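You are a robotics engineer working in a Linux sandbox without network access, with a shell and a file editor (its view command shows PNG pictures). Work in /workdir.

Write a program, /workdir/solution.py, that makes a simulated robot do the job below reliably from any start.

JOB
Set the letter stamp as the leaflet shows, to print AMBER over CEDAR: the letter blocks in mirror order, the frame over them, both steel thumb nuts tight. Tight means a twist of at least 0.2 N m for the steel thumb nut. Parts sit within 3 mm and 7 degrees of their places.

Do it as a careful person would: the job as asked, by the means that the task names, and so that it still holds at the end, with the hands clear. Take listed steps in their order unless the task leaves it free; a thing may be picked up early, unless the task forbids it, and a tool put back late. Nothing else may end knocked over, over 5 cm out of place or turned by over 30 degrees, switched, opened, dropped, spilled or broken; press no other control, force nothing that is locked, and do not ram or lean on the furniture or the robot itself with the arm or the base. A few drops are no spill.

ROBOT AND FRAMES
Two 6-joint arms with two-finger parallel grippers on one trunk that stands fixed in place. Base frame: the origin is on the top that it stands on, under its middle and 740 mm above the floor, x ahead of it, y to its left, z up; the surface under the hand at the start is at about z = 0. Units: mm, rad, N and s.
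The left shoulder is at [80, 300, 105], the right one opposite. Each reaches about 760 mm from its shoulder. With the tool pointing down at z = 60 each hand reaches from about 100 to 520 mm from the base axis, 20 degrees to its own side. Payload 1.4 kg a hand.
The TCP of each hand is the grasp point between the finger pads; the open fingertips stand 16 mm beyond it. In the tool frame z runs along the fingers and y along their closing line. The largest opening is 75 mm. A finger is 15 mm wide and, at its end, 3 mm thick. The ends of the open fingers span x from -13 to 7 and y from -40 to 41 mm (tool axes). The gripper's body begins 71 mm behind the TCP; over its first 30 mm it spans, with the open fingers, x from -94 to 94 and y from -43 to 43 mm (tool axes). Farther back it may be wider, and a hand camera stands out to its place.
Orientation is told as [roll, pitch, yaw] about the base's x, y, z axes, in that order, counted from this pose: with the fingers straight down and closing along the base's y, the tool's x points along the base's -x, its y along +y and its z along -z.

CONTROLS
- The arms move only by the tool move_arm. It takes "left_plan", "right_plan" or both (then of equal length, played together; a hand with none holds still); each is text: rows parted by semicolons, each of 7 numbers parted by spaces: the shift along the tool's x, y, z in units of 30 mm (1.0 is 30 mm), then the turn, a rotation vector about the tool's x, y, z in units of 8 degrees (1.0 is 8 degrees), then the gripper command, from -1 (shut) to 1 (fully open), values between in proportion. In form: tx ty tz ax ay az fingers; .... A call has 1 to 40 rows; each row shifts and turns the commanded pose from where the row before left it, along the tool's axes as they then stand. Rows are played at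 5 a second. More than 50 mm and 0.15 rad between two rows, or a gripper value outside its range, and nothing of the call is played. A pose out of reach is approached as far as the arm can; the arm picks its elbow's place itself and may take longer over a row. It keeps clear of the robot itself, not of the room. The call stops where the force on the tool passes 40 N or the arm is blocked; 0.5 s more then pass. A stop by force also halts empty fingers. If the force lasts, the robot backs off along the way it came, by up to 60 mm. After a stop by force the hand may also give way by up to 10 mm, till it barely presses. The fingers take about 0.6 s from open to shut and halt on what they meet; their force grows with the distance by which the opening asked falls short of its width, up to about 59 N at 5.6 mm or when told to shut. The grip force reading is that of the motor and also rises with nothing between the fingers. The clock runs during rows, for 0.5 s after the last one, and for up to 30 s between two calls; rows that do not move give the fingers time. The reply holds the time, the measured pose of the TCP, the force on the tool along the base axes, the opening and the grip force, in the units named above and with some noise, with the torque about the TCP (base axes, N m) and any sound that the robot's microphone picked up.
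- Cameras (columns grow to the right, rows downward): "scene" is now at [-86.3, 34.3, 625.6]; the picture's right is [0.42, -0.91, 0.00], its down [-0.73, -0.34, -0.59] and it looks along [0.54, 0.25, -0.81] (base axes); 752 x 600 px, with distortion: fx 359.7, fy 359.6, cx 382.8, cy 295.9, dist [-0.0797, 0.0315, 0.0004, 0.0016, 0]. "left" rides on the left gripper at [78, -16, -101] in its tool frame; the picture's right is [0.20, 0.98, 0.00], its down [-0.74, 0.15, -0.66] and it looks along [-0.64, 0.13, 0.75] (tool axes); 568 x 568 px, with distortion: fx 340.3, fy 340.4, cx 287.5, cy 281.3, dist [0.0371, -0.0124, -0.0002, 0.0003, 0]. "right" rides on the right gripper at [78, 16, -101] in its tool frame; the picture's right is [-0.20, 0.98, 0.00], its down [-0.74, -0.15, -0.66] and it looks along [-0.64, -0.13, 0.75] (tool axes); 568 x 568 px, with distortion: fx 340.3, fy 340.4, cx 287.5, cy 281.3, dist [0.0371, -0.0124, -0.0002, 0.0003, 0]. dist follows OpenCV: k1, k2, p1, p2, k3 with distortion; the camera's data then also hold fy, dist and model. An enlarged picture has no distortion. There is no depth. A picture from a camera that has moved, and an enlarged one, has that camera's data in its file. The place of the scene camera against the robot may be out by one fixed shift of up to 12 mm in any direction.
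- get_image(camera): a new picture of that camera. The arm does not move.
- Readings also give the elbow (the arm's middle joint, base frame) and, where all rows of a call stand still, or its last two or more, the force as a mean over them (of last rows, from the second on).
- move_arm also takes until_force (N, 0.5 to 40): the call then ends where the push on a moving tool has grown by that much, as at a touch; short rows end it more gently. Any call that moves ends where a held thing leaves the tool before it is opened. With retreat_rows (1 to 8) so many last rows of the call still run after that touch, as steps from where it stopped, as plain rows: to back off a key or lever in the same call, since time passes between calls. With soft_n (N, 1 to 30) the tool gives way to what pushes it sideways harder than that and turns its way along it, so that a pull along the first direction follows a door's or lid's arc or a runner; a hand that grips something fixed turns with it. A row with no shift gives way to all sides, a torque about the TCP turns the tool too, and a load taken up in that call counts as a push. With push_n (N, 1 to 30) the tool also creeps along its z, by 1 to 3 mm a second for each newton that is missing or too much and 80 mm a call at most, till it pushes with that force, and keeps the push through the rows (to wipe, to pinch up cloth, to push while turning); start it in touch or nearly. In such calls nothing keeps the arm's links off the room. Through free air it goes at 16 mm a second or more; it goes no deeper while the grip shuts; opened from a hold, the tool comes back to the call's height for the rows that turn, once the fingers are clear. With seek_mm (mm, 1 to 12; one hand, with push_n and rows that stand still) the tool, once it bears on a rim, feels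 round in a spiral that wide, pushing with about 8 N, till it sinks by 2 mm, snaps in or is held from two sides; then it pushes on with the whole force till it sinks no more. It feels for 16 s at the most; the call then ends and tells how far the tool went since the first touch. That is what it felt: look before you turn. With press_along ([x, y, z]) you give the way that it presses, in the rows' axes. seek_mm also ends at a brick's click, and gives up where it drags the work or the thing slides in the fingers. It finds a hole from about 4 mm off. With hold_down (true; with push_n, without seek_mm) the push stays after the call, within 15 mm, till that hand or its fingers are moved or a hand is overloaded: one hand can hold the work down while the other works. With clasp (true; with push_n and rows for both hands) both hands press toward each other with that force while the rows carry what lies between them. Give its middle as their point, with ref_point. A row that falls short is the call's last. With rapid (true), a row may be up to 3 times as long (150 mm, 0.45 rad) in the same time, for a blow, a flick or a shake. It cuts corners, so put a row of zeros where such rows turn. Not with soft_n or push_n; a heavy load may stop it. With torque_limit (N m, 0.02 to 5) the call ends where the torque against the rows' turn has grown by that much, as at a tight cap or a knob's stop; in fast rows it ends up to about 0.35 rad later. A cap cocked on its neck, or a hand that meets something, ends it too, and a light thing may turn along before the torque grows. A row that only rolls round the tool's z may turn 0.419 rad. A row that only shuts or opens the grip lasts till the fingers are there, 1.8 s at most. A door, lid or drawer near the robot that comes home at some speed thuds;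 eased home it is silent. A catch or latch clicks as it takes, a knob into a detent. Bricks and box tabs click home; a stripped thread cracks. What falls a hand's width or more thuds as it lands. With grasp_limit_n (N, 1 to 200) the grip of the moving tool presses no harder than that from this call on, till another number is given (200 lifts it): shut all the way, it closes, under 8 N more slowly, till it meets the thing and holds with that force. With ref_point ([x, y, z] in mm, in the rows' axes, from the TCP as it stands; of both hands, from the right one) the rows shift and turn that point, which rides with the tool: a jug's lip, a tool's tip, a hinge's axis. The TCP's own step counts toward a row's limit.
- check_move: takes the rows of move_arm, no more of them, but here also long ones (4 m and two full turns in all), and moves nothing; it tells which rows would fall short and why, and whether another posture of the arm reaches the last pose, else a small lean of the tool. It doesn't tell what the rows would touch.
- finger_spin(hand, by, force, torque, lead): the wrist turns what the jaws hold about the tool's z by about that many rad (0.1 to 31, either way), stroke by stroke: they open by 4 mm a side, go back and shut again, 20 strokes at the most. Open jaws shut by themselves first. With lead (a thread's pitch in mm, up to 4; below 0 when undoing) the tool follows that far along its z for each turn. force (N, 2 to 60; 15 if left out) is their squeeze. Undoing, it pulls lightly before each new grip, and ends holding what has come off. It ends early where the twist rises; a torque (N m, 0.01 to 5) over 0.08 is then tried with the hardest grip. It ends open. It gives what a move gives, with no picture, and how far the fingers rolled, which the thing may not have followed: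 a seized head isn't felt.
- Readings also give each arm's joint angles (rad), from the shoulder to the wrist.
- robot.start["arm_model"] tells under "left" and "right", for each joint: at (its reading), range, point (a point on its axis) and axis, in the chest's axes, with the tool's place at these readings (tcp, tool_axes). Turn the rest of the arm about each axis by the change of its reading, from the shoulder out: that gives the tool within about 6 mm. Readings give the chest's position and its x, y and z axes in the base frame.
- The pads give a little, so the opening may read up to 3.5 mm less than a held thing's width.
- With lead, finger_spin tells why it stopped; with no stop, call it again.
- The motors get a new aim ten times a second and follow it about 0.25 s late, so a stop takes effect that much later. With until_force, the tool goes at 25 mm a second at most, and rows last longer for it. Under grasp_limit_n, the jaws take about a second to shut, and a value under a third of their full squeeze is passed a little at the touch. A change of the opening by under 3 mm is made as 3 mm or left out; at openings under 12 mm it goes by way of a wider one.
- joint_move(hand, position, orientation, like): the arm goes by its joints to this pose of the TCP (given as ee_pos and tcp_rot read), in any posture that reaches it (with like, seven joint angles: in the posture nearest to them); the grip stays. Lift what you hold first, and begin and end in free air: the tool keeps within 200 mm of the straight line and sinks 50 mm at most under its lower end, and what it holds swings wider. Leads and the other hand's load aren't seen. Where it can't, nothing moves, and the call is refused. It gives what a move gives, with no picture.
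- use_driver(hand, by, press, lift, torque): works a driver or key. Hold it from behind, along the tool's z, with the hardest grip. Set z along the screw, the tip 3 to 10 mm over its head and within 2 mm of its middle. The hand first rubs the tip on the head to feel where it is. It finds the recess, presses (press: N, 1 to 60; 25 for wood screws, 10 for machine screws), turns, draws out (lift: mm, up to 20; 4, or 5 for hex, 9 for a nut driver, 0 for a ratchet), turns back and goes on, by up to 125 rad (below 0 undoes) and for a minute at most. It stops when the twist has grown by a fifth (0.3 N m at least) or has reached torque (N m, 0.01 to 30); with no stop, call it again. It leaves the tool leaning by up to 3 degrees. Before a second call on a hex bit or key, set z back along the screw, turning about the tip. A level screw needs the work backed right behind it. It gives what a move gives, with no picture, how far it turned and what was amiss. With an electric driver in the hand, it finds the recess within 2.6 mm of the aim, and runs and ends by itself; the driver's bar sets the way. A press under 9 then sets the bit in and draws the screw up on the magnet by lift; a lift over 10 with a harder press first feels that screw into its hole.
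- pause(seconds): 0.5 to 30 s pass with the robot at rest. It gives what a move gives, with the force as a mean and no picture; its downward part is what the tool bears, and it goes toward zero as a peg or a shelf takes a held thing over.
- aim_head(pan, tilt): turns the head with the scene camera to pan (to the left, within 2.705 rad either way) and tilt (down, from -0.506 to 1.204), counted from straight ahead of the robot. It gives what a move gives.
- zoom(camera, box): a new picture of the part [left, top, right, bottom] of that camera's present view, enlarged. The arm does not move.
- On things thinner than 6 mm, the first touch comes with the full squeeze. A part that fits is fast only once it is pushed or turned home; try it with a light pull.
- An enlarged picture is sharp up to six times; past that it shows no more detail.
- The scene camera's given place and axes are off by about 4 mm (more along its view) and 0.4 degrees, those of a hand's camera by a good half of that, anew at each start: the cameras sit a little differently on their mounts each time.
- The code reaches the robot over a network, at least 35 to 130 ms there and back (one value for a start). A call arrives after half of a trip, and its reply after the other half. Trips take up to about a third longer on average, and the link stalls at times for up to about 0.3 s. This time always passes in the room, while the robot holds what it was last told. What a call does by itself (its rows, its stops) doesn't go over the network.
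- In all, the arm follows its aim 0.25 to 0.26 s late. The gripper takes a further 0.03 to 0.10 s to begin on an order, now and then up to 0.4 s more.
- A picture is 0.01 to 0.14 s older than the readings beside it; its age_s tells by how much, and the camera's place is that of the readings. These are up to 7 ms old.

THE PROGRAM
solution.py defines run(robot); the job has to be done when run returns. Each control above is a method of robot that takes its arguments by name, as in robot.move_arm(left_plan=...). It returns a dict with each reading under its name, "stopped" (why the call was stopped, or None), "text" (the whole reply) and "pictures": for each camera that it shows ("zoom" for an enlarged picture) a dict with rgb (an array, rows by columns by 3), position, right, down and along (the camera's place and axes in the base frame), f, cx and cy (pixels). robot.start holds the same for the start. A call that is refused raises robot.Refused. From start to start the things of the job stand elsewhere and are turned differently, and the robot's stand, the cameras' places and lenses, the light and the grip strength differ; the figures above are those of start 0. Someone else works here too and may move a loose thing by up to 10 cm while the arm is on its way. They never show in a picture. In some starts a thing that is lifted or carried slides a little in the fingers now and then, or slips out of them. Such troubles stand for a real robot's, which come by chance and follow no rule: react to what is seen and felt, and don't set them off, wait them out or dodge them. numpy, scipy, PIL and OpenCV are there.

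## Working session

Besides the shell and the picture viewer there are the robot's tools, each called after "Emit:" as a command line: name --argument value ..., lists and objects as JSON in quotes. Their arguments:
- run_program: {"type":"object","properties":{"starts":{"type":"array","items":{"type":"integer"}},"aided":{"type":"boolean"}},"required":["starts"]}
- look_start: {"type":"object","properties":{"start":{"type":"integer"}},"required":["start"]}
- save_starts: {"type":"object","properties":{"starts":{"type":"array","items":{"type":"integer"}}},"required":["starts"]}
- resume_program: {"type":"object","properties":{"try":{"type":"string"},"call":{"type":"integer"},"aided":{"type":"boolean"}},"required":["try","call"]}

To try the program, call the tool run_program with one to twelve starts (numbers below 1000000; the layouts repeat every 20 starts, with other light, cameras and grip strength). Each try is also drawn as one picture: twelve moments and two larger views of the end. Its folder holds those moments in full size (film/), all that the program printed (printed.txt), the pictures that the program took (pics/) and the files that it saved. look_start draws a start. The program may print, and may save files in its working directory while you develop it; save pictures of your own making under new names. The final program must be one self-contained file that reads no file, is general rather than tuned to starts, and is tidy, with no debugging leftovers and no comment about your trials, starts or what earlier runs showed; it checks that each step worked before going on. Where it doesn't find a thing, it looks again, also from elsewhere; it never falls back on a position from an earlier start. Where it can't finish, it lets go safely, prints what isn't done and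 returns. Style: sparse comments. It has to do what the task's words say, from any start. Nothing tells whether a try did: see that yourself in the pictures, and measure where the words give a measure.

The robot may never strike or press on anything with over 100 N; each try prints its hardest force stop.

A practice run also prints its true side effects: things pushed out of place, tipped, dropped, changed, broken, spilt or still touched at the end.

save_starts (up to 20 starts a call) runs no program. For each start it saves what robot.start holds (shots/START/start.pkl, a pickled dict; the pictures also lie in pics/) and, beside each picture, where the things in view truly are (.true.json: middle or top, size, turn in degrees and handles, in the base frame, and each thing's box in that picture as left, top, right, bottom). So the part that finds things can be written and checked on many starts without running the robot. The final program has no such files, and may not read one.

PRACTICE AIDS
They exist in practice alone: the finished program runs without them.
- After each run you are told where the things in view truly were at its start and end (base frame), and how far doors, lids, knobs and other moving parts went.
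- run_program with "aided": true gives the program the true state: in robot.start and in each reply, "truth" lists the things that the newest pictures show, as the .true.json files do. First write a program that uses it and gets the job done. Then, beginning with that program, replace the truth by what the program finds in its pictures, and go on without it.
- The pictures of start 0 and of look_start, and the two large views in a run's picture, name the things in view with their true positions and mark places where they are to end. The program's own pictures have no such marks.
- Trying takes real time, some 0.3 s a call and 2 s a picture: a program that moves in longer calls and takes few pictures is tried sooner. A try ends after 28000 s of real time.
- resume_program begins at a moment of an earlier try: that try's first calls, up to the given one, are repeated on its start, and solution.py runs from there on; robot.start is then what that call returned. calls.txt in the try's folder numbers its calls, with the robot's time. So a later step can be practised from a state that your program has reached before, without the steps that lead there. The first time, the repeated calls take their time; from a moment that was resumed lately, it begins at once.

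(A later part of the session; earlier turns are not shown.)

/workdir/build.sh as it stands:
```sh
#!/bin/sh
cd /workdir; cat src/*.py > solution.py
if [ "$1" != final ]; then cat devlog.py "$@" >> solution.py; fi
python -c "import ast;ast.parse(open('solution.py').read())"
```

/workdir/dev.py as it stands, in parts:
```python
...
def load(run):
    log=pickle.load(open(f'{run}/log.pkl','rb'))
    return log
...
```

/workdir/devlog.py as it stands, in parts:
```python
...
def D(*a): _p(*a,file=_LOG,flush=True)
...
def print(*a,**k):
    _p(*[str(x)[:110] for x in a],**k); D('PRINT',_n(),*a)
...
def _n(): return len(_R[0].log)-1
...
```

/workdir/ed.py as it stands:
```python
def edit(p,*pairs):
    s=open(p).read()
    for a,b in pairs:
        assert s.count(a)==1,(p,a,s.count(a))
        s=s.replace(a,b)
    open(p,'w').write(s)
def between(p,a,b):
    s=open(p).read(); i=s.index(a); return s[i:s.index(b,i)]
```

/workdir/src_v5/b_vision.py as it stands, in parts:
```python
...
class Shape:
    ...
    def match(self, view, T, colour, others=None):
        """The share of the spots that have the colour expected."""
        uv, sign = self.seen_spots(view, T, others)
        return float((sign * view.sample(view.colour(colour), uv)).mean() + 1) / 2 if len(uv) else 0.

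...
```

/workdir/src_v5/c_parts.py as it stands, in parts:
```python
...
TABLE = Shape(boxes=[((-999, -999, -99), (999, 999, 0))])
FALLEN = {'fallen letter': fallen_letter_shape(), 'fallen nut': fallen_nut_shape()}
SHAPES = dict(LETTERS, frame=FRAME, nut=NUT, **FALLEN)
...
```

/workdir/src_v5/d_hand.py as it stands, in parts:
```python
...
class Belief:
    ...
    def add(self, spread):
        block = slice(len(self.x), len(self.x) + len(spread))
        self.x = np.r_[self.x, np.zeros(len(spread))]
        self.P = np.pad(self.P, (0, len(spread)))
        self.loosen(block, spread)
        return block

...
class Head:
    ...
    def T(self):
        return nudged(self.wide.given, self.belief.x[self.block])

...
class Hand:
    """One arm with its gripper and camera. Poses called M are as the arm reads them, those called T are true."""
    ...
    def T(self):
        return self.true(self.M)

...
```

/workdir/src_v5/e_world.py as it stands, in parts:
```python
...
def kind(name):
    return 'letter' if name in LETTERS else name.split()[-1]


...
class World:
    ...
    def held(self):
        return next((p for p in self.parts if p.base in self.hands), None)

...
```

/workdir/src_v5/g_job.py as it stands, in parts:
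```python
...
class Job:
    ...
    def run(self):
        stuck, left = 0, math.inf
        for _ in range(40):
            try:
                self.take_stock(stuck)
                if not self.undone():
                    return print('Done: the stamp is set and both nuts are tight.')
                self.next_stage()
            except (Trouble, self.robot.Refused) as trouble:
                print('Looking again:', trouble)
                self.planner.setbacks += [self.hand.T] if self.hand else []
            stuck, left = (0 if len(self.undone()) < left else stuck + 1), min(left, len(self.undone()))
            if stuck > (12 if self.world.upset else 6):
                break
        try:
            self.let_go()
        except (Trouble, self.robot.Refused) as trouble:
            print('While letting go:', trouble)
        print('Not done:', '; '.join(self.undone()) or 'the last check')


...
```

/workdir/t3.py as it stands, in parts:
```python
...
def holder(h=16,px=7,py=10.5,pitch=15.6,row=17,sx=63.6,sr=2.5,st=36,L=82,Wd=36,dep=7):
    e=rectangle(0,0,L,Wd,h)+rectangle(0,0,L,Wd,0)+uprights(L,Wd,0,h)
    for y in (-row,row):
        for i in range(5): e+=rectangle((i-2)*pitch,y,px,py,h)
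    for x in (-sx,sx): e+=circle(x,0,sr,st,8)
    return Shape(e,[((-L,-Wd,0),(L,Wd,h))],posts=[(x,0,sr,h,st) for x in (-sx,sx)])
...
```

```bash
cd /workdir && ls runs | tail -3 && grep "tumbled\|RIGHT\|touch\|grip \|PRINT\|TAKE\|in_hand\|STOP\|HEARD" runs/036_start20/dev.txt | sed 's/array//g; s/  */ /g; s/fallen letter/FL/' | cut -c1-135 | head -120
```

```text
034_start42
035_start37
036_start20
 [12] tumbled FL 1.43 (([399.24, 115.7 , 16.41]), 100)
 [12] tumbled FL 1.4 (([329.91, 34.97, 22.59]), 31)
 [12] tumbled FL 1.39 (([336.42, 91.53, 13.33]), 96)
RIGHT 12 FL left cost 30.4 w 13 phi -105 pick [-0.08 -0. -1. ] put [-0.24 0. -0.97] at [220. 0. 9.87] tilt 91
RIGHT 12 FL left cost 23.9 w 13 phi -30 pick [ 0.01 -0.01 -1. ] put [-0.47 0. -0.88] at [220. 0. 12.99] tilt 2
RIGHT 12 FL
RIGHT 12 FL left cost 49.4 w 13 phi -105 pick [-0.1 0. -0.99] put [-0.24 0. -0.97] at [220. 0. 9.87] tilt 91
RIGHT 12 FL left cost 35.5 w 15 phi -50 pick [ 0.57 -0.01 -0.82] put [-0.69 0. -0.72] at [220. 0. 13.25] tilt 6
 [17] tumbled FL 1.08 (([330.83, 34.28, 21.71]), 28)
RIGHT 17 FL left cost 21.0 w 15 phi -20 pick [ 0.14 -0.04 -0.99] put [-0.24 0. -0.97] at [280. -30. 13.25] tilt 6
TAKE 17 FL left lean 20
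 [30] grip 12.0 True
PRINT 32 Looking again: the FL is not seen in the hand
 [43] tumbled FL 1.42 (([396.72, 113.95, 16.44]), 100)
 [43] tumbled FL 1.41 (([331.67, 53.36, 17.12]), 99)
 [43] tumbled FL 1.37 (([337.26, 54.17, 9.25]), 99)
 [54] touch [ 0.1 0.5 0.6 -0.9 0.4 0. 0.5 4.7 8.9]
RIGHT 57 FL left cost 3.1 w 13 phi -5 pick [-0.09 -0. -1. ] put [-0. 0. -1.] at [280. -30. 13.46] tilt 5
RIGHT 57 FL left cost 27.3 w 13 phi -105 pick [-0.08 0. -1. ] put [-0.24 0. -0.97] at [280. -30. 9.87] tilt 91
RIGHT 57 FL
RIGHT 57 FL left cost 29.1 w 13 phi -110 pick [-0.19 -0.01 -0.98] put [-0.24 0. -0.97] at [280. -30. 9.41] tilt 96
RIGHT 57 FL left cost 32.5 w 15 phi -50 pick [ 0.57 -0.01 -0.82] put [-0.69 0. -0.72] at [280. -30. 13.25] tilt 6
 [60] tumbled FL 1.14 (([333.19, 133.19, 17.33]), 163)
RIGHT 60 FL left cost 50.4 w 20 phi -150 pick [ 0.35 -0.25 -0.9 ] put [-0.69 -0. -0.72] at [190. 0. 9.2] tilt 106
TAKE 60 FL left lean 150
 [70] grip 12.2 False
 [72] in_hand FL standing [-1.65 -0. 0.68 0.01 -0.42 -0.01] 0.98 12
 [81] touch [0.6 1.6 1.9 3. 5.4 8. ]
 [96] tumbled FL 1.44 (([327.66, 35.17, 22.94]), 33)
 [96] tumbled FL 1.38 (([327.7 , 35.09, 21.97]), 36)
 [96] tumbled FL 1.44 (([332.35, 35.37, 15.83]), 34)
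RIGHT 96 FL left cost 32.8 w 13 phi -105 pick [-0.09 -0. -1. ] put [-0.24 0. -0.97] at [160. 120. 9.87] tilt 91
RIGHT 96 FL
RIGHT 96 FL right cost 49.8 w 13 phi -105 pick [-0.1 -0.01 -1. ] put [-0.24 0. -0.97] at [190. 60. 9.87] tilt 91
RIGHT 96 FL left cost 24.2 w 13 phi -30 pick [ 0.06 0. -1. ] put [-0.47 0. -0.88] at [190. 60. 12.99] tilt 2
RIGHT 96 FL right cost 30.3 w 13 phi -105 pick [-0.01 -0.29 -0.96] put [-0.24 0. -0.97] at [190. 60. 9.87] tilt 91
RIGHT 96 FL left cost 18.8 w 15 phi -55 pick [ 0.53 -0.01 -0.85] put [-0.69 0. -0.72] at [190. 60. 13.65] tilt 11
 [101] tumbled FL 1.3 (([351.02, 108.48, 13.56]), 95)
RIGHT 101 FL left cost 16.2 w 15 phi -60 pick [ 0.57 -0. -0.82] put [-0.69 0. -0.72] at [190. 90. 13.94] tilt 16
TAKE 101 FL left lean 60
 [106] grip 13.9 True
 [108] in_hand FL standing [-0.23 0.07 0.17 0.01 -3.95 0.04] 0.83 29
 [120] touch [ 1.2 -0.2 0.9 0.9 1.2 1.2 0.2 5.2 7.1]
 [135] tumbled FL 1.43 (([332.66, 87.4 , 21.11]), 93)
 [135] tumbled FL 1.38 (([335.29, 55.33, 17.1 ]), 99)
 [135] tumbled FL 1.47 (([338.05, 88.78, 13.38]), 95)
RIGHT 135 FL
RIGHT 135 FL left cost 33.0 w 13 phi -105 pick [-0.08 0. -1. ] put [-0. 0. -1.] at [190. 150. 9.97] tilt 105
RIGHT 135 FL left cost 51.2 w 13 phi -100 pick [-0.01 -0.01 -1. ] put [-0. 0. -1.] at [190. 150. 9.18] tilt 100
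RIGHT 135 FL left cost 24.7 w 13 phi -35 pick [-0. 0.01 -1. ] put [-0.47 0. -0.88] at [190. 150. 13.76] tilt 7
 [140] tumbled FL 1.13 (([331.08, 34.36, 21.89]), 26)
RIGHT 140 FL left cost 14.8 w 15 phi -10 pick [-0.11 -0.44 -0.89] put [-0.24 0. -0.97] at [190. 150. 13.07] tilt 4
TAKE 140 FL left lean 10
 [146] grip 14.1 True
 [148] in_hand FL standing [-0.77 0.01 0.6 -0.02 -1.11 0.01] 1.0 15
 [161] touch [0.8 2. 0.4 0.5 1. 1.6 1.4 0.7 4. 8.5]
 [176] tumbled FL 1.42 (([399.41, 114.36, 16.4 ]), 100)
 [176] tumbled FL 1.41 (([333.55, 56.59, 17.1 ]), 99)
 [176] tumbled FL 1.39 (([339.22, 57.3 , 9.63]), 98)
RIGHT 176 FL left cost 33.0 w 13 phi -105 pick [-0.08 0. -1. ] put [-0.24 0. -0.97] at [160. 120. 9.87] tilt 91
RIGHT 176 FL left cost 52.1 w 13 phi -105 pick [-0.1 -0.01 -1. ] put [-0.24 0. -0.97] at [160. 120. 9.87] tilt 91
RIGHT 176 FL left cost 31.6 w 20 phi 90 pick [-0.07 0.02 -1. ] put [ 0. 0. -1.] at [280. -90. 6.45] tilt 90
RIGHT 176 FL left cost 27.3 w 13 phi 35 pick [-0.23 0.01 -0.97] put [ 0.24 0. -0.97] at [280. -90. 15.36] tilt 21
 [181] tumbled FL 0 None
PRINT 181 Looking again: the FL is not where it was
 [193] tumbled FL 1.43 (([398.63, 114.59, 16.46]), 100)
 [193] tumbled FL 1.38 (([338.51, 96.72, 9.1 ]), 94)
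RIGHT 193 FL left cost 32.9 w 13 phi -105 pick [-0.08 0. -1. ] put [-0.24 0. -0.97] at [160. 120. 9.87] tilt 91
RIGHT 193 FL right cost 41.4 w 20 phi -95 pick [-0.01 -0.03 -1. ] put [ 0. 0. -1.] at [160. -30. 7.38] tilt 95
RIGHT 193 FL left cost 57.1 w 13 phi -115 pick [-0.29 0. -0.96] put [-0.24 0. -0.97] at [160. 120. 9.34] tilt 101
RIGHT 193 FL right cost 31.5 w 13 phi -80 pick [ 0.4 -0.3 -0.87] put [ 0.24 -0. -0.97] at [190. 30. 9.6] tilt 94
 [198] tumbled FL 1.09 (([186.88, 4.21, 12.83]), 93)
RIGHT 198 FL right cost 12.3 w 13 phi -70 pick [ 0.39 0.04 -0.92] put [-0.69 0. -0.72] at [190. 0. 15.71] tilt 26
TAKE 198 FL right lean 70
 [209] grip 12.0 True
 [211] in_hand FL standing [-0.86 0.16 1.66 -0. -0.57 0.04] 0.7 28
 [226] touch [1.4 1.2 2. 1.4 0.1 0.4 0.5 0.5 2.9 4.9 3.7 8.3]
 [241] tumbled FL 1.42 (([401.2 , 113.93, 16.44]), 101)
 [241] tumbled FL 1.42 (([335.44, 56.14, 17.14]), 99)
 [241] tumbled FL 1.4 (([338.49, 95.65, 12.79]), 93)
RIGHT 241 FL left cost 33.4 w 13 phi -105 pick [-0.08 0.01 -1. ] put [-0.24 0. -0.97] at [160. 120. 9.87] tilt 91
RIGHT 241 FL left cost 34.4 w 20 phi 85 pick [-0.14 0.02 -0.99] put [-0.24 -0. -0.97] at [160. 120. 8.08] tilt 99
RIGHT 241 FL left cost 57.1 w 13 phi -115 pick [-0.3 -0.01 -0.95] put [-0.24 0. -0.97] at [160. 120. 9.34] tilt 101
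 [246] tumbled FL 1.33 (([400.23, 114.8 , 16.9 ]), 104)
RIGHT 246 FL left cost 30.6 w 13 phi -110 pick [-0.1 -0.02 -0.99] put [-0.24 0. -0.97] at [160. 120. 9.41] tilt 96
TAKE 246 FL left lean 110
 [252] grip 12.2 True
 [254] in_hand FL standing [-1.36 0.02 0.66 0. -0.19 0. ] 1.0 22
 STOP 256 stopped in row 28 (left hand): the held thing left the tool; the commanded pose is now the measured one clock: 970.1 | left_e
PRINT 256 Looking again: the left hand stopped: stopped in row 28 (left hand): the held thing left the tool; the commanded pose is now 
 [268] tumbled FL 1.39 (([333.58, 56.89, 16.96]), 99)
 [268] tumbled FL 1.43 (([333.46, 56.94, 17.13]), 99)
 [268] tumbled FL 1.42 (([167.43, 73.85, 11.28]), 100)
RIGHT 268 FL left cost 37.0 w 13 phi 95 pick [-0.09 0.01 -1. ] put [-0. -0. -1.] at [280. -90. 9.51] tilt 95
RIGHT 268 FL right cost 42.6 w 20 phi -95 pick [-0.01 -0.02 -1. ] put [ 0. 0. -1.] at [160. -60. 7.38] tilt 95
RIGHT 268 FL left cost 58.4 w 13 phi -115 pick [-0.28 -0.01 -0.96] put [-0.47 -0. -0.88] at [280. -60. 10.55] tilt 87
 [273] tumbled FL 1.25 (([166.68, 74.23, 13.84]), 103)
RIGHT 273 FL left cost 34.3 w 13 phi 95 pick [-0.15 -0.45 -0.88] put [-0. -0. -1.] at [280. -90. 9.51] tilt 95
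TAKE 273 FL left lean 95
 [281] grip 12.2 True
 [283] in_hand FL standing [-1.84 -0.02 0.84 0.01 4.91 -0.01] 0.74 19
 [294] touch [1.2 1. 0.6 0.1 0.2 1.2 2.2 7.8]
 [309] tumbled FL 1.42 (([334.5 , 96.45, 14.42]), 92)
 [309] tumbled FL 1.38 (([335.6 , 96.74, 12.75]), 93)
RIGHT 309 FL left cost 40.1 w 20 phi 90 pick [-0.04 0.02 -1. ] put [ 0.24 0. -0.97] at [190. 210. 9.32] tilt 76
RIGHT 309 FL right cost 62.7 w 13 phi -115 pick [-0.3 0.01 -0.96] put [-0.47 -0. -0.88] at [190. 210. 10.55] tilt 87
RIGHT 309 FL right cost 7.3 w 13 phi 0 pick [ 0.01 0.05 -1. ] put [ 0. 0. -1.] at [190. 0. 12.65] tilt 0
RIGHT 309 FL left cost 58.0 w 13 phi 115 pick [-0.18 0.01 -0.98] put [ 0.24 -0. -0.97] at [190. 210. 9.34] tilt 101
 [314] tumbled FL 0 None
PRINT 314 Looking again: the FL is not where it was
 [326] tumbled FL 1.41 (([335.3 , 56.4 , 16.97]), 99)
 [326] tumbled FL 1.46 (([280.5 , -89.35, 9.86]), 109)
 [326] tumbled FL 1.38 (([340.81, 57.33, 9.6 ]), 98)
RIGHT 326 FL left cost 37.9 w 13 phi 100 pick [-0.16 -0. -0.99] put [ 0. -0. -1.] at [220. -90. 9.18] tilt 100
RIGHT 326 FL right cost 38.7 w 20 phi -85 pick [ 0.14 -0.02 -0.99] put [ 0.24 0. -0.97] at [220. -90. 8.08] tilt 99
RIGHT 326 FL left cost 62.8 w 13 phi -115 pick [-0.3 -0.01 -0.95] put [-0.47 -0. -0.88] at [190. -60. 10.55] tilt 87
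RIGHT 326 FL right cost 59.4 w 13 phi 115 pick [-0.17 -0. -0.99] put [ 0.24 -0. -0.97] at [220. -90. 9.34] tilt 101
 [331] tumbled FL 1.33 (([279.93, -88.55, 9.92]), 100)
RIGHT 331 FL left cost 19.1 w 13 phi -70 pick [ 0.51 -0.01 -0.86] put [-0.69 0. -0.72] at [ 280. -120. 15.71] tilt 26
TAKE 331 FL left lean 70
```

```bash
cd /workdir && cat multi.py && grep -n "survey\|gather" runs/036_start20/dev.txt | cut -c1-100 | sed -n 1,24p
```

```text
"""multi.py scale half cols run:idx ... (negative idx: no overlay)"""
from show import *
scale=float(sys.argv[1]); half=int(sys.argv[2]); cols=int(sys.argv[3]); ims=[]; run=None
for a in sys.argv[4:]:
    if ':' in a: run,a=a.split(':')
    ims.append(show('runs/'+run,abs(int(a)),scale,half,int(a)>0))
sheet(ims,'/tmp/a.png',cols,[a[-6:] for a in sys.argv[4:]])
6:  [10] gather fABKPL {'letter': 8, 'nut': 2}
7:  [11] gather fABKPLnnRRTE {'letter': 5}
8:  [12] gather fABKPLnnRRTE {'letter': 5}
12:  survey frame(451.9,105.8,18.2,-91) A(394.3,173.1,6.2,-91) B(383.8,90.4,6.2,-92) K(350.4,173.9,6
39:  [41] gather ?fAKP?B {'letter': 8, 'nut': 2}
40:  [42] gather ?fAKP?BnnRRET {'letter': 4}
41:  [43] gather ?fAKP?BnnRRET {'letter': 4}
45:  survey fallen letter(256.5,344.7,145.7,15) frame(449.2,104.1,18.2,89) A(391.9,171.2,6.2,-91) K(
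73:  [94] gather fAPKB {'letter': 10, 'nut': 2}
74:  [95] gather fAPKBnnRRTE {'letter': 6}
75:  [96] gather fAPKBnnRRTE {'letter': 6}
79:  survey frame(449.9,104.2,18.2,89) A(392.8,171.2,6.2,-92) P(357.8,45.2,6.2,-95) K(349.0,172.0,6.
101:  [133] gather fAKBP {'letter': 10, 'nut': 2}
102:  [134] gather fAKBPnnERTR {'letter': 6}
103:  [135] gather fAKBPnnERTRM {'letter': 5}
107:  survey frame(453.6,103.3,18.2,89) A(396.5,170.3,6.2,-91) K(354.4,171.3,6.2,-88) B(385.6,87.9,6
129:  [174] gather fPAKB {'letter': 10, 'nut': 2}
130:  [175] gather fPAKBnnRRTE {'letter': 6}
131:  [176] gather fPAKBnnRRTEME {'letter': 4}
135:  survey frame(451.8,104.5,18.2,89) P(359.6,45.6,6.2,-94) A(394.7,171.6,6.2,-91) K(352.7,172.6,6
146:  [191] gather fAPBK {'letter': 10, 'nut': 2}
147:  [192] gather fAPBKnnTERR {'letter': 6}
148:  [193] gather fAPBKnnTERRME {'letter': 4}
151:  survey frame(451.1,104.8,18.2,89) A(394.0,171.8,6.2,-91) P(358.9,45.8,6.2,-94) B(383.2,89.3,6.
```

View /workdir/runs/036_start20/film.png

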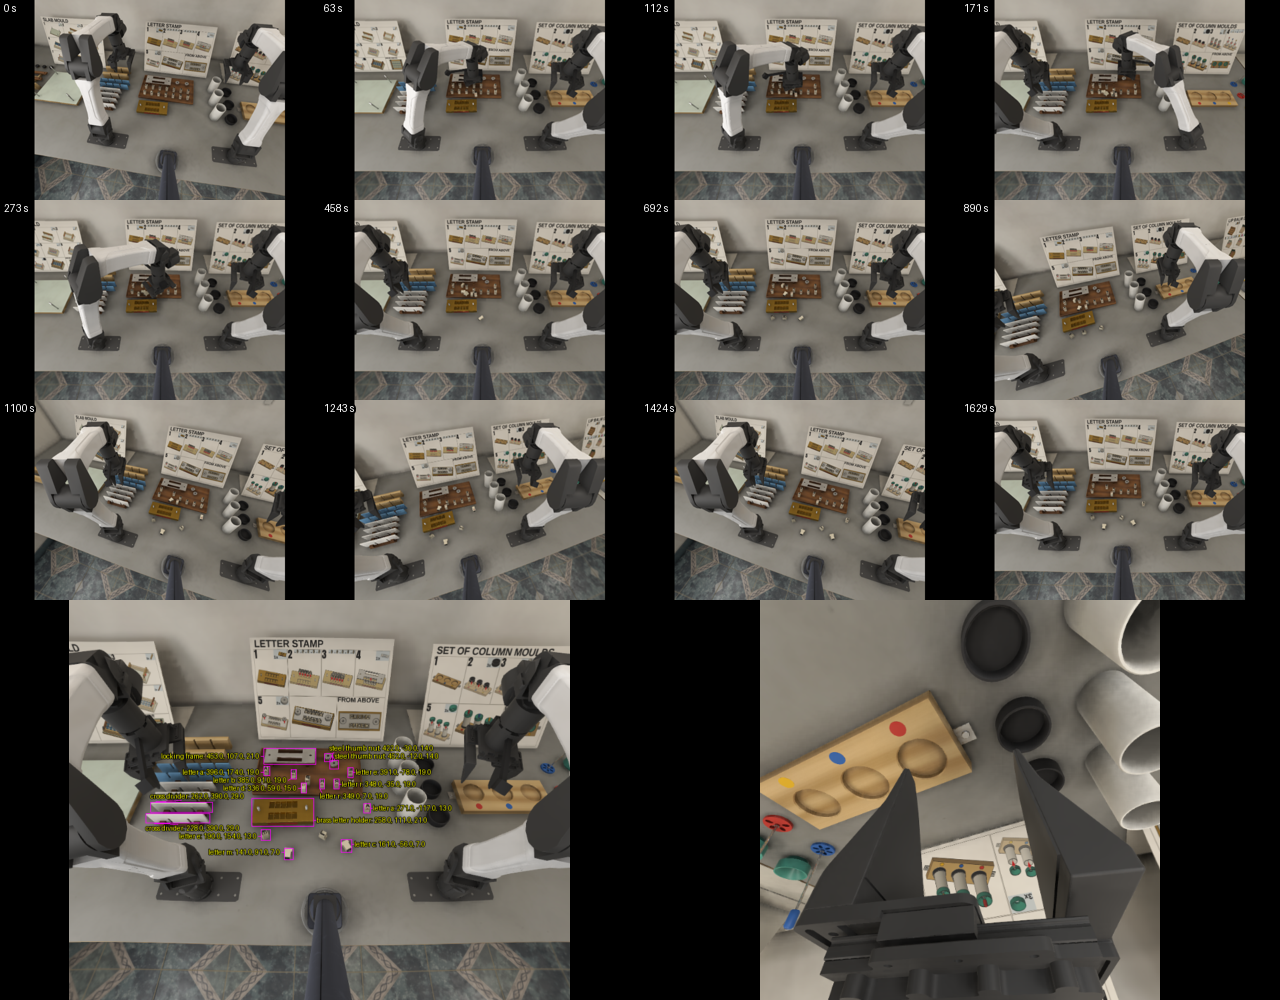

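```bash
cd /workdir && ./py multi.py 0.75 0 3 036_start20:17 60 181 314 -17 -60
```

```text
(no output)
```

View /tmp/a.png

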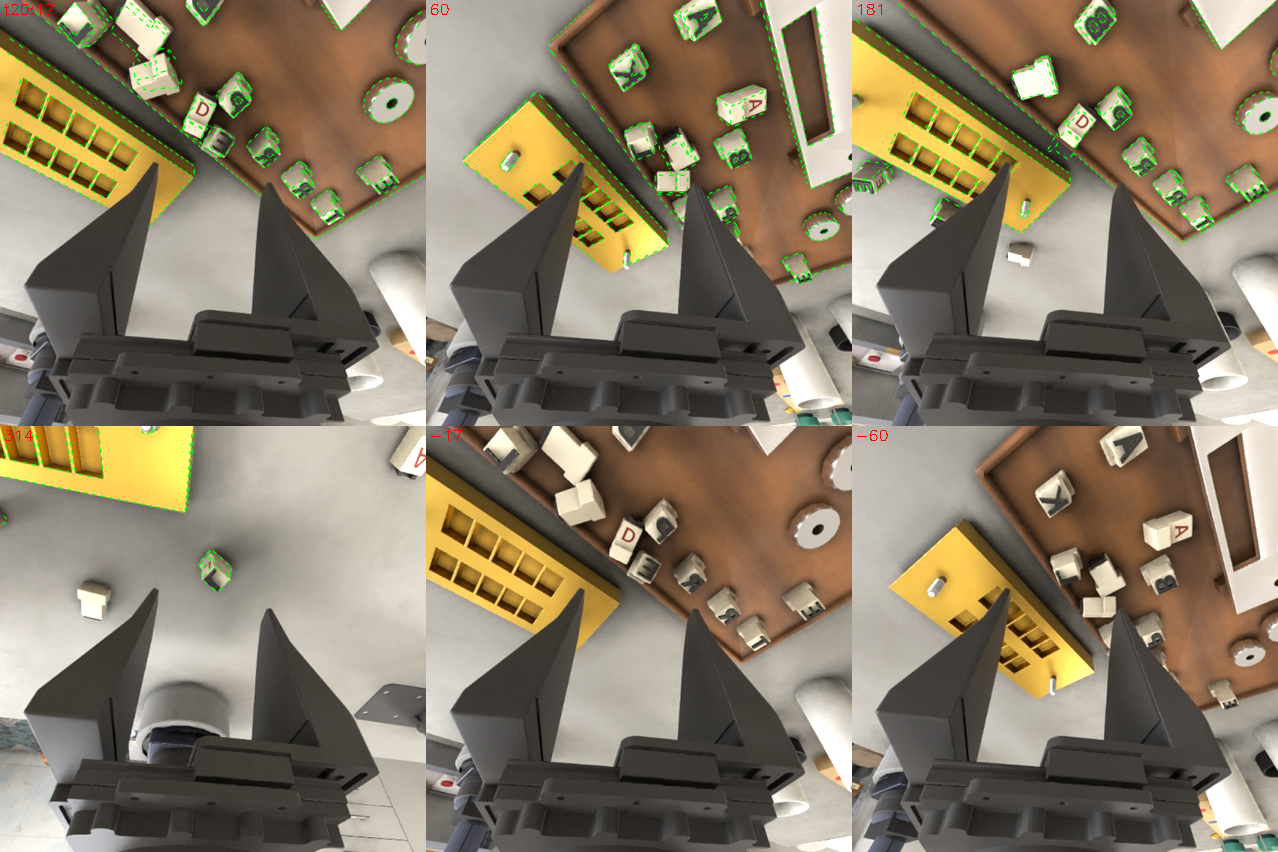

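```bash
cd /workdir && cat > /tmp/s1.py <<'EOF'
import glob,dev,numpy as np
for run in sorted(glob.glob('runs/*')):
    try: log=dev.load(run)
    except Exception as e: continue
    for i,(n,k,r) in enumerate(log):
        if 'left the tool' in str(r.get('stopped')):
            side='left' if 'left_plan' in k else 'right'
            j=i
            while j>0 and abs(log[j-1][2].get(side+'_width',0)-log[i-1][2][side+'_width'])<1: j-=1
            print(run[5:],i,r['stopped'][:30],'rows',k[side+'_plan'].count(';')+1,'held since',j,'t %.1f'%(r['clock']-log[j][2]['clock']),'from',log[j][2][side+'_ee_pos'],'at',r[side+'_ee_pos'],log[i-1][2][side+'_width'],r[side+'_width'])
EOF
./py /tmp/s1.py; grep -h "^DOWN" runs/*/dev.txt | awk '$NF>1.5' | head -20
```

```text
020_start16 128 stopped in row 18 (right hand) rows 23 held since 127 t 5.0 from [249.1, -39.2, 49.5] at [268.7, -38.9, 49.3] 24.6 0.0
027_start37 434 stopped in row 9 (right hand): rows 40 held since 433 t 2.7 from [453.1, -245.7, 33.6] at [420.4, -199.2, 77.9] 24.8 0.0
036_start20 256 stopped in row 28 (left hand): rows 40 held since 255 t 6.3 from [402.1, 115.8, 31.6] at [201.7, 107.9, 127.3] 12.2 0.0
DOWN 81 B slid 5.8
```

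```bash
cd /workdir && cat > x7.py <<'EOF'

_J=[None]; _dropped=set(); _count=[None]; _rng=[None]
_init=Job.__init__
def _i2(self,robot): _init(self,robot); _J[0]=self
Job.__init__=_i2
_lo=Job.lift_over
def _lift(self,part,T):
    w=self.world
    if _rng[0] is None: _rng[0]=np.random.default_rng(int(abs(w.holder.T[0,3])*1000)%9973)
    key=sum(map(bool,map(w.seated,range(13))))
    if key not in _dropped:
        _dropped.add(key)
        if _rng[0].random()<DROP_P[kind(part.name)]: _count[0]=int(_rng[0].integers(4,62))
    _lo(self,part,T)
Job.lift_over=_lift
_hr=Hand.run
def _run2(self,poses,openings=None,rest=0,**o):
    poses=list(poses); held=_J[0].world.held() if _J[0] else None
    if _count[0] is not None and (held is None or openings is not None): _count[0]=None
    if _count[0] is not None:
        if _count[0]<len(poses):
            k=_count[0]; _count[0]=None; poses=(poses+[poses[-1]]*2)[:k+2]; n=len(poses)
            _hr(self,poses,[0]*k+[self.width+7]*(n-k),rest=1)
            _hr(self,[self.aim]*2,[0,0],rest=1) if held.name!='frame' else None
            self.width=min(self.width,1.)
            r=self.robot.get_image(camera='scene')
            D('DROP',_n(),held.name,held.T[:3,3]); _pending[0]=True
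            if held.name=='frame': _J[0].world.parts.remove(held); _J[0].world.upset=True; self.width=70
            return 'forced drop'
        _count[0]-=len(poses)
    return _hr(self,poses,openings,rest,**o)
Hand.run=_run2
_pending=[False]
_sv=World.survey
def _sv2(self,*a):
    try: _sv(self,*a)
    finally:
        if self.upset:
            tr=self.robot.get_image(camera='scene').get('truth',[])
            D('TRUTH',_n(),[(t['name'][-5:],t['centre'],t['yaw'],t['tilt']) for t in tr if t['tilt']])
World.survey=_sv2
DROP_P={'letter':.6,'frame':1.,'nut':.6}
EOF
cat > /tmp/e2.py <<'EOF'
from ed import *
edit('src/g_job.py',
("        for _ in range(40):\n            try:","        while stuck <= (12 if self.world.upset else 6):\n            try:"),
("""            if stuck > (12 if self.world.upset else 6):
                break
""",""))
EOF
./py /tmp/e2.py && ./build.sh x7.py
```

```text
(no output)
```

Emit:
run_program --starts '[20,21,33,36]' --aided true

```text
start 20: the program ran to its end; ended at 1298 s after 432 calls; force stops 0; side effects: none; picture: runs/037_start20/film.png
truly, at the start (base frame, mm): brass letter holder middle [258.0, 111.0, 21.0], turned -88.0 degrees; letter a middle [396.0, 174.0, 19.0], turned -91.0 degrees; letter a middle [395.0, 132.0, 19.0], turned -91.0 degrees; letter b middle [395.0, 90.0, 19.0], turned -91.0 degrees; letter c middle [394.0, 48.0, 19.0], turned -91.0 degrees; letter d middle [393.0, 6.0, 19.0], turned -91.0 degrees; letter e middle [392.0, -36.0, 19.0], turned -91.0 degrees; letter e middle [391.0, -78.0, 19.0], turned -91.0 degrees; letter m middle [351.0, 91.0, 19.0], turned -91.0 degrees; letter r middle [349.0, 7.0, 19.0], turned -91.0 degrees; letter r middle [348.0, -35.0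, 19.0], turned -91.0 degrees; locking frame middle [453.0, 107.0, 21.0], turned -91.0 degrees; steel thumb nut middle [451.0, -11.0, 14.0], turned 89.0 degrees; steel thumb nut middle [450.0, -69.0, 14.0], turned 89.0 degrees; mould pipe middle [433.0, -225.0, 50.0], turned -90.0 degrees; mould pipe middle [343.0, -225.0, 50.0], turned -90.0 degrees
truly, at the end (base frame, mm): brass letter holder middle [258.0, 111.0, 21.0], turned -88.0 degrees; letter a middle [396.0, 174.0, 19.0], turned -91.0 degrees; letter a middle [276.0, 81.0, 25.0], turned -88.0 degrees; letter b middle [275.0, 112.0, 25.0], turned -88.0 degrees; letter c middle [394.0, 48.0, 19.0], turned -91.0 degrees; letter d middle [393.0, 6.0, 19.0], turned -91.0 degrees; letter e middle [135.0, 153.0, 9.0], turned -60.0 degrees; letter e middle [391.0, -78.0, 19.0], turned -91.0 degrees; letter m middle [276.0, 96.0, 25.0], turned -88.0 degrees; letter r middle [349.0, 7.0, 19.0], turned -91.0 degrees; letter r middle [348.0, -35.0, 19.0], turned -91.0 degrees; locking frame middle [453.0, 107.0, 21.0], turned -91.0 degrees; steel thumb nut middle [451.0, -11.0, 14.0], turned 89.0 degrees; steel thumb nut middle [450.0, -69.0, 14.0], turned 89.0 degrees; cross divider middle [262.0, 390.0, 29.0], turned -90.0 degrees; cross divider middle [228.0, 390.0, 29.0], turned -90.0 degrees
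Looking again: the left hand stopped: forced drop
Looking again: the fallen letter is not where it was
Looking again: the left hand stopped: out of reach
Looking again: the left hand stopped: out of reach
Looking again: the left hand stopped: out of reach
Looking again: the left hand stopped: out of reach
Looking again: the left hand stopped: out of reach
Looking again: the left hand stopped: out of reach
Looking again: the left hand stopped: out of reach
Looking again: the left hand stopped: out of reach
Looking again: the left hand stopped: out of reach
Looking again: the left hand stopped: out of reach
Looking again: the left hand stopped: out of reach
Not done: the letter R is not in its place; the letter E is not in its place; the letter R is not in its place; the lett
calls 433 pics 241

start 21: the program crashed; ended at 2859 s after 978 calls; force stops 0; side effects: none; picture: runs/037_start21/film.png
truly, at the start (base frame, mm): brass letter holder middle [199.0, -12.0, 21.0], turned 132.0 degrees; letter a middle [399.0, 49.0, 19.0], turned -87.0 degrees; letter a middle [401.0, 7.0, 19.0], turned -87.0 degrees; letter b middle [403.0, -35.0, 19.0], turned -87.0 degrees; letter c middle [406.0, -77.0, 19.0], turned -87.0 degrees; letter d middle [408.0, -118.0, 19.0], turned -87.0 degrees; letter e middle [410.0, -160.0, 19.0], turned -87.0 degrees; letter e middle [412.0, -202.0, 19.0], turned -87.0 degrees; letter m middle [359.0, -37.0, 19.0], turned -87.0 degrees; letter r middle [364.0, -121.0, 19.0], turned -87.0 degrees; letter r middle [366.0, -163.0, 19.0], turned -87.0 degrees; locking frame middle [460.0, -14.0, 21.0], turned -87.0 degrees; steel thumb nut middle [466.0, -132.0, 14.0], turned 93.0 degrees; steel thumb nut middle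 [469.0, -189.0, 14.0], turned 93.0 degrees; mould pipe middle [433.0, -325.0, 50.0], turned -90.0 degrees; long divider middle [398.0, 290.0, 29.0], turned -90.0 degrees
truly, at the end (base frame, mm): brass letter holder middle [199.0, -12.0, 21.0], turned 132.0 degrees; letter a middle [399.0, 49.0, 19.0], turned -87.0 degrees; letter a middle [241.0, 45.0, 7.0], turned -61.0 degrees; letter b middle [186.0, -24.0, 25.0], turned 132.0 degrees; letter c middle [406.0, -77.0, 19.0], turned -87.0 degrees; letter d middle [408.0, -118.0, 19.0], turned -87.0 degrees; letter e middle [410.0, -160.0, 19.0], turned -87.0 degrees; letter e middle [197.0, -36.0, 25.0], turned 132.0 degrees; letter m middle [176.0, -12.0, 25.0], turned 131.0 degrees; letter r middle [171.0, 119.0, 13.0], turned 150.0 degrees; letter r middle [207.0, -47.0, 25.0], turned 132.0 degrees; locking frame middle [461.0, -14.0, 21.0], turned -87.0 degrees; steel thumb nut middle [466.0, -132.0, 14.0], turned 93.0 degrees; steel thumb nut middle [469.0, -189.0, 14.0], turned 93.0 degrees; mould pipe middle [253.0, -325.0, 50.0], turned -90.0 degrees; mould pipe middle [343.0, -325.0, 50.0], turned -90.0 degrees
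llen letter was not gripped
Looking again: the fallen letter is not where it was
Looking again: the fallen letter is not where it was
Looking again: the fallen letter is not where it was
Looking again: the fallen letter is not where it was
Looking again: the fallen letter was not gripped
Looking again: the fallen letter is not where it was
Looking again: the fallen letter is not where it was
calls 979 pics 475
Traceback (most recent call last):
  File "solution.py", line 2235, in run
    try: _run(r)
         ~~~~^^^
  File "solution.py", line 2141, in run
    Job(robot).run()
    ~~~~~~~~~~~~~~^^
  File "solution.py", line 2128, in run
    self.next_stage()
    ~~~~~~~~~~~~~~~^^
  File "solution.py", line 2088, in next_stage
    return self.stand_up(min(self.world.fallen(), key=lambda part: self.planner.righting(part, self.hand).cost))
           ~~~~~~~~~~~~~^^^^^^^^^^^^^^^^^^^^^^^^^^^^^^^^^^^^^^^^^^^^^^^^^^^^^^^^^^^^^^^^^^^^^^^^^^^^^^^^^^^^^^^^
  File "solution.py", line 1851, in stand_up
    self.arrive(hand, T, part.base, 60)
    ~~~~~~~~~~~^^^^^^^^^^^^^^^^^^^^^^^^
  File "solution.py", line 1761, in arrive
    self.call(hand, T, mark)
    ~~~~~~~~~^^^^^^^^^^^^^^^
  File "solution.py", line 1757, in call
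    self.look(mark)
    ~~~~~~~~~^^^^^^
  File "solution.py", line 1727, in look
    world.sight(self.hand, view, self.tray if mark is self.holder else self.holder)
    ~~~~~~~~~~~^^^^^^^^^^^^^^^^^^^^^^^^^^^^^^^^^^^^^^^^^^^^^^^^^^^^^^^^^^^^^^^^^^^^
  File "solution.py", line 2181, in sight
    L=mark.T; V=eye.place(view).T; t=_time.process_time(); r=_sight(self,eye,view,mark,without)
                                                             ~~~~~~^^^^^^^^^^^^^^^^^^^^^^^^^^^^
  File "solution.py", line 1170, in sight
    for U in search():
             ~~~~~~^^
  File "solution.py", line 1147, in search
    yield from search_edges(shape, poses, view, 12 + 3 * max(spread[:2]), others, mark.colour)
               ~~~~~~~~~~~~^^^^^^^^^^^^^^^^^^^^^^^^^^^^^^^^^^^^^^^^^^^^^^^^^^^^^^^^^^^^^^^^^^^
  File "solution.py", line 472, in search_edges
    n = max(2, int(min(220, span * view.f[0] / max(50., view.local(poses[0][:3, 3])[2]))))
                                                                   ~~~~~^^^
IndexError: list index out of range

start 33: the program ran to its end; ended at 4660 s after 1393 calls; force stops 2, the hardest at 50 N; side effects: none; picture: runs/037_start33/film.png
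truly, at the start (base frame, mm): brass letter holder middle [259.0, 16.0, 21.0], turned 88.0 degrees; letter a middle [392.0, 103.0, 19.0], turned -89.0 degrees; letter a middle [393.0, 61.0, 19.0], turned -89.0 degrees; letter b middle [393.0, 19.0, 19.0], turned -89.0 degrees; letter c middle [394.0, -23.0, 19.0], turned -89.0 degrees; letter d middle [395.0, -65.0, 19.0], turned -89.0 degrees; letter e middle [396.0, -107.0, 19.0], turned -89.0 degrees; letter e middle [397.0, -149.0, 19.0], turned -89.0 degrees; letter m middle [350.0, 18.0, 19.0], turned -89.0 degrees; letter r middle [351.0, -66.0, 19.0], turned -89.0 degrees; letter r middle [352.0, -108.0, 19.0], turned -89.0 degrees; locking frame middle [451.0, 38.0, 21.0], turned -89.0 degrees; steel thumb nut middle [454.0, -80.0, 14.0], turned 91.0 degrees; steel thumb nut middle [455.0, -138.0, 14.0], turned 91.0 degrees; mould pipe middle [433.0, -325.0, 50.0], turned -90.0 degrees; long divider middle [398.0, 290.0, 29.0], turned -90.0 degrees
truly, at the end (base frame, mm): brass letter holder middle [259.0, 16.0, 21.0], turned 88.0 degrees; letter a middle [243.0, 48.0, 25.0], turned 88.0 degrees; letter a middle [188.0, 85.0, 7.0], turned 154.0 degrees; letter b middle [242.0, 17.0, 25.0], turned 89.0 degrees; letter c middle [277.0, 47.0, 25.0], turned 88.0 degrees; letter d middle [276.0, 16.0, 25.0], turned 88.0 degrees; letter e middle [277.0, 31.0, 25.0], turned 88.0 degrees; letter e middle [241.0, 2.0, 25.0], turned 88.0 degrees; letter m middle [243.0, 33.0, 25.0], turned 88.0 degrees; letter r middle [351.0, -66.0, 19.0], turned -89.0 degrees; letter r middle [241.0, -14.0, 25.0], turned 88.0 degrees; locking frame middle [451.0, 38.0, 21.0], turned -89.0 degrees; steel thumb nut middle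 [454.0, -80.0, 14.0], turned 91.0 degrees; steel thumb nut middle [455.0, -138.0, 14.0], turned 91.0 degrees; mould pipe middle [253.0, -325.0, 50.0], turned -90.0 degrees; mould pipe middle [343.0, -325.0, 50.0], turned -90.0 degrees
Looking again: the left hand stopped: forced drop
Looking again: the left hand stopped: stopped in row 10 (left hand): the force on the tool passed its limit at 50 N (the read
Looking again: the left hand stopped: stopped in row 14 (left hand): the force on the tool passed its limit at 43 N (the read
Looking again: the left hand stopped: out of reach
Looking again: the right hand stopped: forced drop
Looking again: the left hand stopped: forced drop
Looking again: the right hand stopped: forced drop
Looking again: the right hand stopped: forced drop
Looking again: the left hand stopped: forced drop
Looking again: the left hand does not get to its place
Looking again: the fallen letter is not where it was
Looking again: the fallen letter is not where it was
Looking again: the fallen letter is not where it was
Looking again: the left hand does not get to its place
Looking again: the fallen letter is not where it was
Looking again: the fallen letter is not where it was
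Looking again: no letter A can be brought to the holder
Looking again: the fallen letter is not where it was
Looking again: no letter A can be brought to the holder
Looking again: the fallen letter is not where it was
Looking again: no letter A can be brought to the holder
Looking again: no letter A can be brought to the holder
Not done: the letter R is not in its place; the letter A is not in its place; the frame is not in its place; the nut is 
calls 1394 pics 689

start 36: the program crashed; ended at 246 s after 80 calls; force stops 0; side effects: none; picture: runs/037_start36/film.png
truly, at the start (base frame, mm): brass letter holder middle [255.0, 16.0, 21.0], turned -94.0 degrees; letter a middle [413.0, 141.0, 19.0], turned -91.0 degrees; letter a middle [413.0, 99.0, 19.0], turned -91.0 degrees; letter b middle [412.0, 57.0, 19.0], turned -91.0 degrees; letter c middle [411.0, 15.0, 19.0], turned -91.0 degrees; letter d middle [411.0, -27.0, 19.0], turned -91.0 degrees; letter e middle [410.0, -69.0, 19.0], turned -91.0 degrees; letter e middle [409.0, -111.0, 19.0], turned -91.0 degrees; letter m middle [368.0, 58.0, 19.0], turned -91.0 degrees; letter r middle [367.0, -26.0, 19.0], turned -91.0 degrees; letter r middle [366.0, -68.0, 19.0], turned -91.0 degrees; locking frame middle [470.0, 74.0, 21.0], turned -91.0 degrees; steel thumb nut middle [468.0, -44.0, 14.0], turned 89.0 degrees; steel thumb nut middle [467.0, -102.0, 14.0], turned 89.0 degrees; mould pipe middle [433.0, -225.0, 50.0], turned -90.0 degrees; mould pipe middle [343.0, -225.0, 50.0], turned -90.0 degrees
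truly, at the end (base frame, mm): brass letter holder middle [255.0, 16.0, 21.0], turned -94.0 degrees; letter a middle [413.0, 141.0, 19.0], turned -91.0 degrees; letter a middle [269.0, -16.0, 25.0], turned -95.0 degrees; letter b middle [412.0, 57.0, 19.0], turned -91.0 degrees; letter c middle [411.0, 15.0, 19.0], turned -91.0 degrees; letter d middle [411.0, -27.0, 19.0], turned -91.0 degrees; letter e middle [410.0, -69.0, 19.0], turned -91.0 degrees; letter e middle [409.0, -111.0, 19.0], turned -91.0 degrees; letter m middle [308.0, 82.0, 9.0], turned 164.0 degrees; letter r middle [367.0, -26.0, 19.0], turned -91.0 degrees; letter r middle [366.0, -68.0, 19.0], turned -91.0 degrees; locking frame middle [470.0, 74.0, 21.0], turned -91.0 degrees; steel thumb nut middle [468.0, -44.0, 14.0], turned 89.0 degrees; steel thumb nut middle [467.0, -102.0, 14.0], turned 89.0 degrees; cross divider middle [330.0, 390.0, 29.0], turned -90.0 degrees; long divider middle [364.0, 390.0, 29.0], turned -90.0 degrees
Looking again: the left hand stopped: forced drop
calls 81 pics 49
Traceback (most recent call last):
  File "solution.py", line 2235, in run
    try: _run(r)
         ~~~~^^^
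  File "solution.py", line 2141, in run
    Job(robot).run()
    ~~~~~~~~~~~~~~^^
  File "solution.py", line 2128, in run
    self.next_stage()
    ~~~~~~~~~~~~~~~^^
  File "solution.py", line 2088, in next_stage
    return self.stand_up(min(self.world.fallen(), key=lambda part: self.planner.righting(part, self.hand).cost))
           ~~~~~~~~~~~~~^^^^^^^^^^^^^^^^^^^^^^^^^^^^^^^^^^^^^^^^^^^^^^^^^^^^^^^^^^^^^^^^^^^^^^^^^^^^^^^^^^^^^^^^
  File "solution.py", line 1851, in stand_up
    self.arrive(hand, T, part.base, 60)
    ~~~~~~~~~~~^^^^^^^^^^^^^^^^^^^^^^^^
  File "solution.py", line 1761, in arrive
    self.call(hand, T, mark)
    ~~~~~~~~~^^^^^^^^^^^^^^^
  File "solution.py", line 1757, in call
    self.look(mark)
    ~~~~~~~~~^^^^^^
  File "solution.py", line 1724, in look
    if not world.sight(self.hand, view, mark, without):
           ~~~~~~~~~~~^^^^^^^^^^^^^^^^^^^^^^^^^^^^^^^^
  File "solution.py", line 2181, in sight
    L=mark.T; V=eye.place(view).T; t=_time.process_time(); r=_sight(self,eye,view,mark,without)
                                                             ~~~~~~^^^^^^^^^^^^^^^^^^^^^^^^^^^^
  File "solution.py", line 1170, in sight
    for U in search():
             ~~~~~~^^
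  File "solution.py", line 1147, in search
    yield from search_edges(shape, poses, view, 12 + 3 * max(spread[:2]), others, mark.colour)
               ~~~~~~~~~~~~^^^^^^^^^^^^^^^^^^^^^^^^^^^^^^^^^^^^^^^^^^^^^^^^^^^^^^^^^^^^^^^^^^^
  File "solution.py", line 472, in search_edges
    n = max(2, int(min(220, span * view.f[0] / max(50., view.local(poses[0][:3, 3])[2]))))
                                                                   ~~~~~^^^
IndexError: list index out of range
```

```bash
cd /workdir && cat > rc.sh <<'EOF'
#!/bin/sh
# rc.sh run from to : recovery lines
awk -v a=$2 -v b=$3 '{ if (match($0,/\[[0-9]+\]/) && RSTART<4) n=substr($0,RSTART+1,RLENGTH-2)+0; else if ($1 ~ /^(RIGHT|TAKE|SET|PRINT|DOWN|TIGHT|STOP|DROP|TRUTH)$/) n=$2+0; if (n>=a && n<=b) print }' runs/$1/dev.txt | grep "tumbled\|RIGHT\|touch\|PRINT\|TAKE.*fallen\|STOP\|DROP\|TRUTH\|^SET${4:+\\|$4}" | sed 's/array//g; s/  */ /g; s/fallen letter/FL/; s/Looking again: //; s/\([0-9]\)\.[0-9]*\([],]\| *\]\)/\1\2/g; s/(the readings.*//' | cut -c1-125
EOF
chmod +x rc.sh; ./rc.sh 037_start20 0 220; echo; ./rc.sh 037_start36 0 90 sight
```

```text
SET 30 A
SET 49 M
SET 70 B
DROP 82 E [275.75 127.84 49]
PRINT 82 the left hand stopped: forced drop
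 [94] tumbled FL 1.34 (([243, 122, 31]), 96)
TRUTH 95 [('ter e', [245, 124, 30], 57, 95)]
RIGHT 95 FL left cost 29.4 w 13 phi -95 pick [ 0.02 0.13 -0] put [ 0. 0. -1] at [190. 150. 9] tilt 95
 [100] tumbled FL 1.28 (([245.5 , 122, 31]), 97)
RIGHT 100 FL left cost 26.3 w 13 phi -90 pick [ 0.12 0.12 -0] put [ 0. 0. -1] at [190. 150. 9] tilt 90
TAKE 100 FL left lean 90
 [117] touch [0.9 1.5 0.5 0.7 1.8 7]
 [132] tumbled FL 1.5 (([187.3 , 151, 12]), 117)
TRUTH 133 [('ter e', [186, 152, 9], -60, 100)]
RIGHT 133 FL right cost 32.7 w 13 phi 100 pick [-0.3 -0.05 -0] put [ 0. -0. -1] at [190. 60. 9] tilt 100
 [138] tumbled FL 0 None
PRINT 138 the FL is not where it was
 [161] tumbled FL 1.48 (([137, 150, 10 ]), 106)
TRUTH 162 [('ter e', [135, 153, 9], -60, 100)]
RIGHT 162 FL left cost 31.6 w 13 phi 95 pick [-0.19 -0. -0] put [-0. -0. -1] at [190. 120. 9] tilt 95
 [167] tumbled FL 1.38 (([137.4 , 150, 11]), 99)
RIGHT 167 FL left cost 14.8 w 13 phi -70 pick [ 0.49 0.01 -0] put [-0.69 0. -0] at [190. 90. 15] tilt 26
TAKE 167 FL left lean 70
 STOP 168 None clock: 421.2 | left_ee_pos: [135, 144, 72] | left_tcp_rot: [0, 0, -2] | left_wrist_force: [0, 1, -1] | left_to
PRINT 168 the left hand stopped: out of reach
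 [190] tumbled FL 1.47 (([137, 151, 11]), 112)
TRUTH 191 [('ter e', [135, 153, 9], -60, 100)]
RIGHT 191 FL left cost 33.0 w 13 phi 110 pick [-0.03 0.05 -1 ] put [ 0.24 -0. -0] at [190. 0. 9] tilt 96
 [196] tumbled FL 1.4 (([137, 151, 12 ]), 99)
RIGHT 196 FL left cost 18.2 w 13 phi -70 pick [ 0.49 0.01 -0] put [-0.69 0. -0] at [190. 30. 15] tilt 26
TAKE 196 FL left lean 70
 STOP 197 None clock: 524.2 | left_ee_pos: [136, 145, 74] | left_tcp_rot: [0, 0, -2] | left_wrist_force: [0, 0, -0] | left_to
PRINT 197 the left hand stopped: out of reach
 [209] tumbled FL 1.25 (([140.6 , 154, 11]), 119)
TRUTH 210 [('ter e', [135, 153, 9], -60, 100)]
RIGHT 210 FL left cost 31.3 w 13 phi -110 pick [ 0.15 0.02 -0] put [-0.24 0. -0] at [190. 120. 9] tilt 96
 [215] tumbled FL 1.22 (([139, 150, 17]), 98)
RIGHT 215 FL left cost 15.5 w 13 phi -65 pick [ 0.54 -0.01 -0] put [-0.69 -0. -0] at [190. 180. 15] tilt 21
TAKE 215 FL left lean 65
 STOP 216 None clock: 575.2 | left_ee_pos: [137, 144, 74] | left_tcp_rot: [-0, 0, -2] | left_wrist_force: [0, 1, -0] | left_t
PRINT 216 the left hand stopped: out of reach

 [8] sight head tray (([ 0.2 , -1.5 , -1, 0, -1, -0]), 0, 196) 0.2
 [9] sight head holder (([-6, 0, 7, 0, 0, 2]), 0, 402) 0.2
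 [13] sight left tray (([ 1, -11.4 , 1.7 , 0, -0, -0]), 0, 313) 5.7
 [15] sight left tray (([ 0, -1, 0, -0, -0, -0]), 0, 376) 0.4
 [17] sight left tray (([-0, -0, -0, -0, -0, -0]), 0, 378) 0.3
 [19] sight left tray (([-0.3 , -0, -0, 0, 0. , -0]), 0, 383) 0.5
 [21] sight left tray (([ 0, 0, 0, -0, -0, -0]), 0, 383) 0.3
 [24] sight left tray (([-0.4 , -0, 0, -0, -0, 0]), 0, 348) 0.3
 [28] sight left holder (([ 2, -2.8 , 1, -0, -0, 0 ]), 0, 203) 0.1
 [29] sight left holder (([ 0, -0, 0, -0, 0, 0]), 0, 260) 0.1
 [31] sight left holder (([-0, 0, 0, -0, -0, 0]), 0, 274) 0.1
 [33] sight left holder (([-0, -0, 0, -0, -0, 0]), 0, 286) 0.1
 [36] sight left holder (([-0, -0, 0, -0, 0, -0]), 0, 262) 0.1
SET 36 A
 [38] sight left tray (([-0, -0, -2, 0, -0, -0]), 0, 329) 0.3
 [40] sight left tray (([ 0, -0, -0, -0, -0, 0 ]), 0, 309) 0.3
 [43] sight left tray (([-0, -0, -0, -0, 0, -0]), 0, 263) 0.2
DROP 48 M [269.18 2.94 52 ]
PRINT 48 the left hand stopped: forced drop
 [56] sight head tray (([-1, 1, 2, -0, -0, -0]), 0, 209) 0.2
 [57] sight head holder (([-1, 0, 0, 0, 0, 0]), 0, 463) 0.2
 [77] tumbled FL 1.03 (([339, 482.7 , 14]), 72)
TRUTH 78 [('ter m', [308, 82, 9], 164, 100)]
RIGHT 78 FL left cost 18.2 w 13 phi -65 pick [ 0.12 0. -0] put [-0.69 0. -0] at [190. 90. 15] tilt 21
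```

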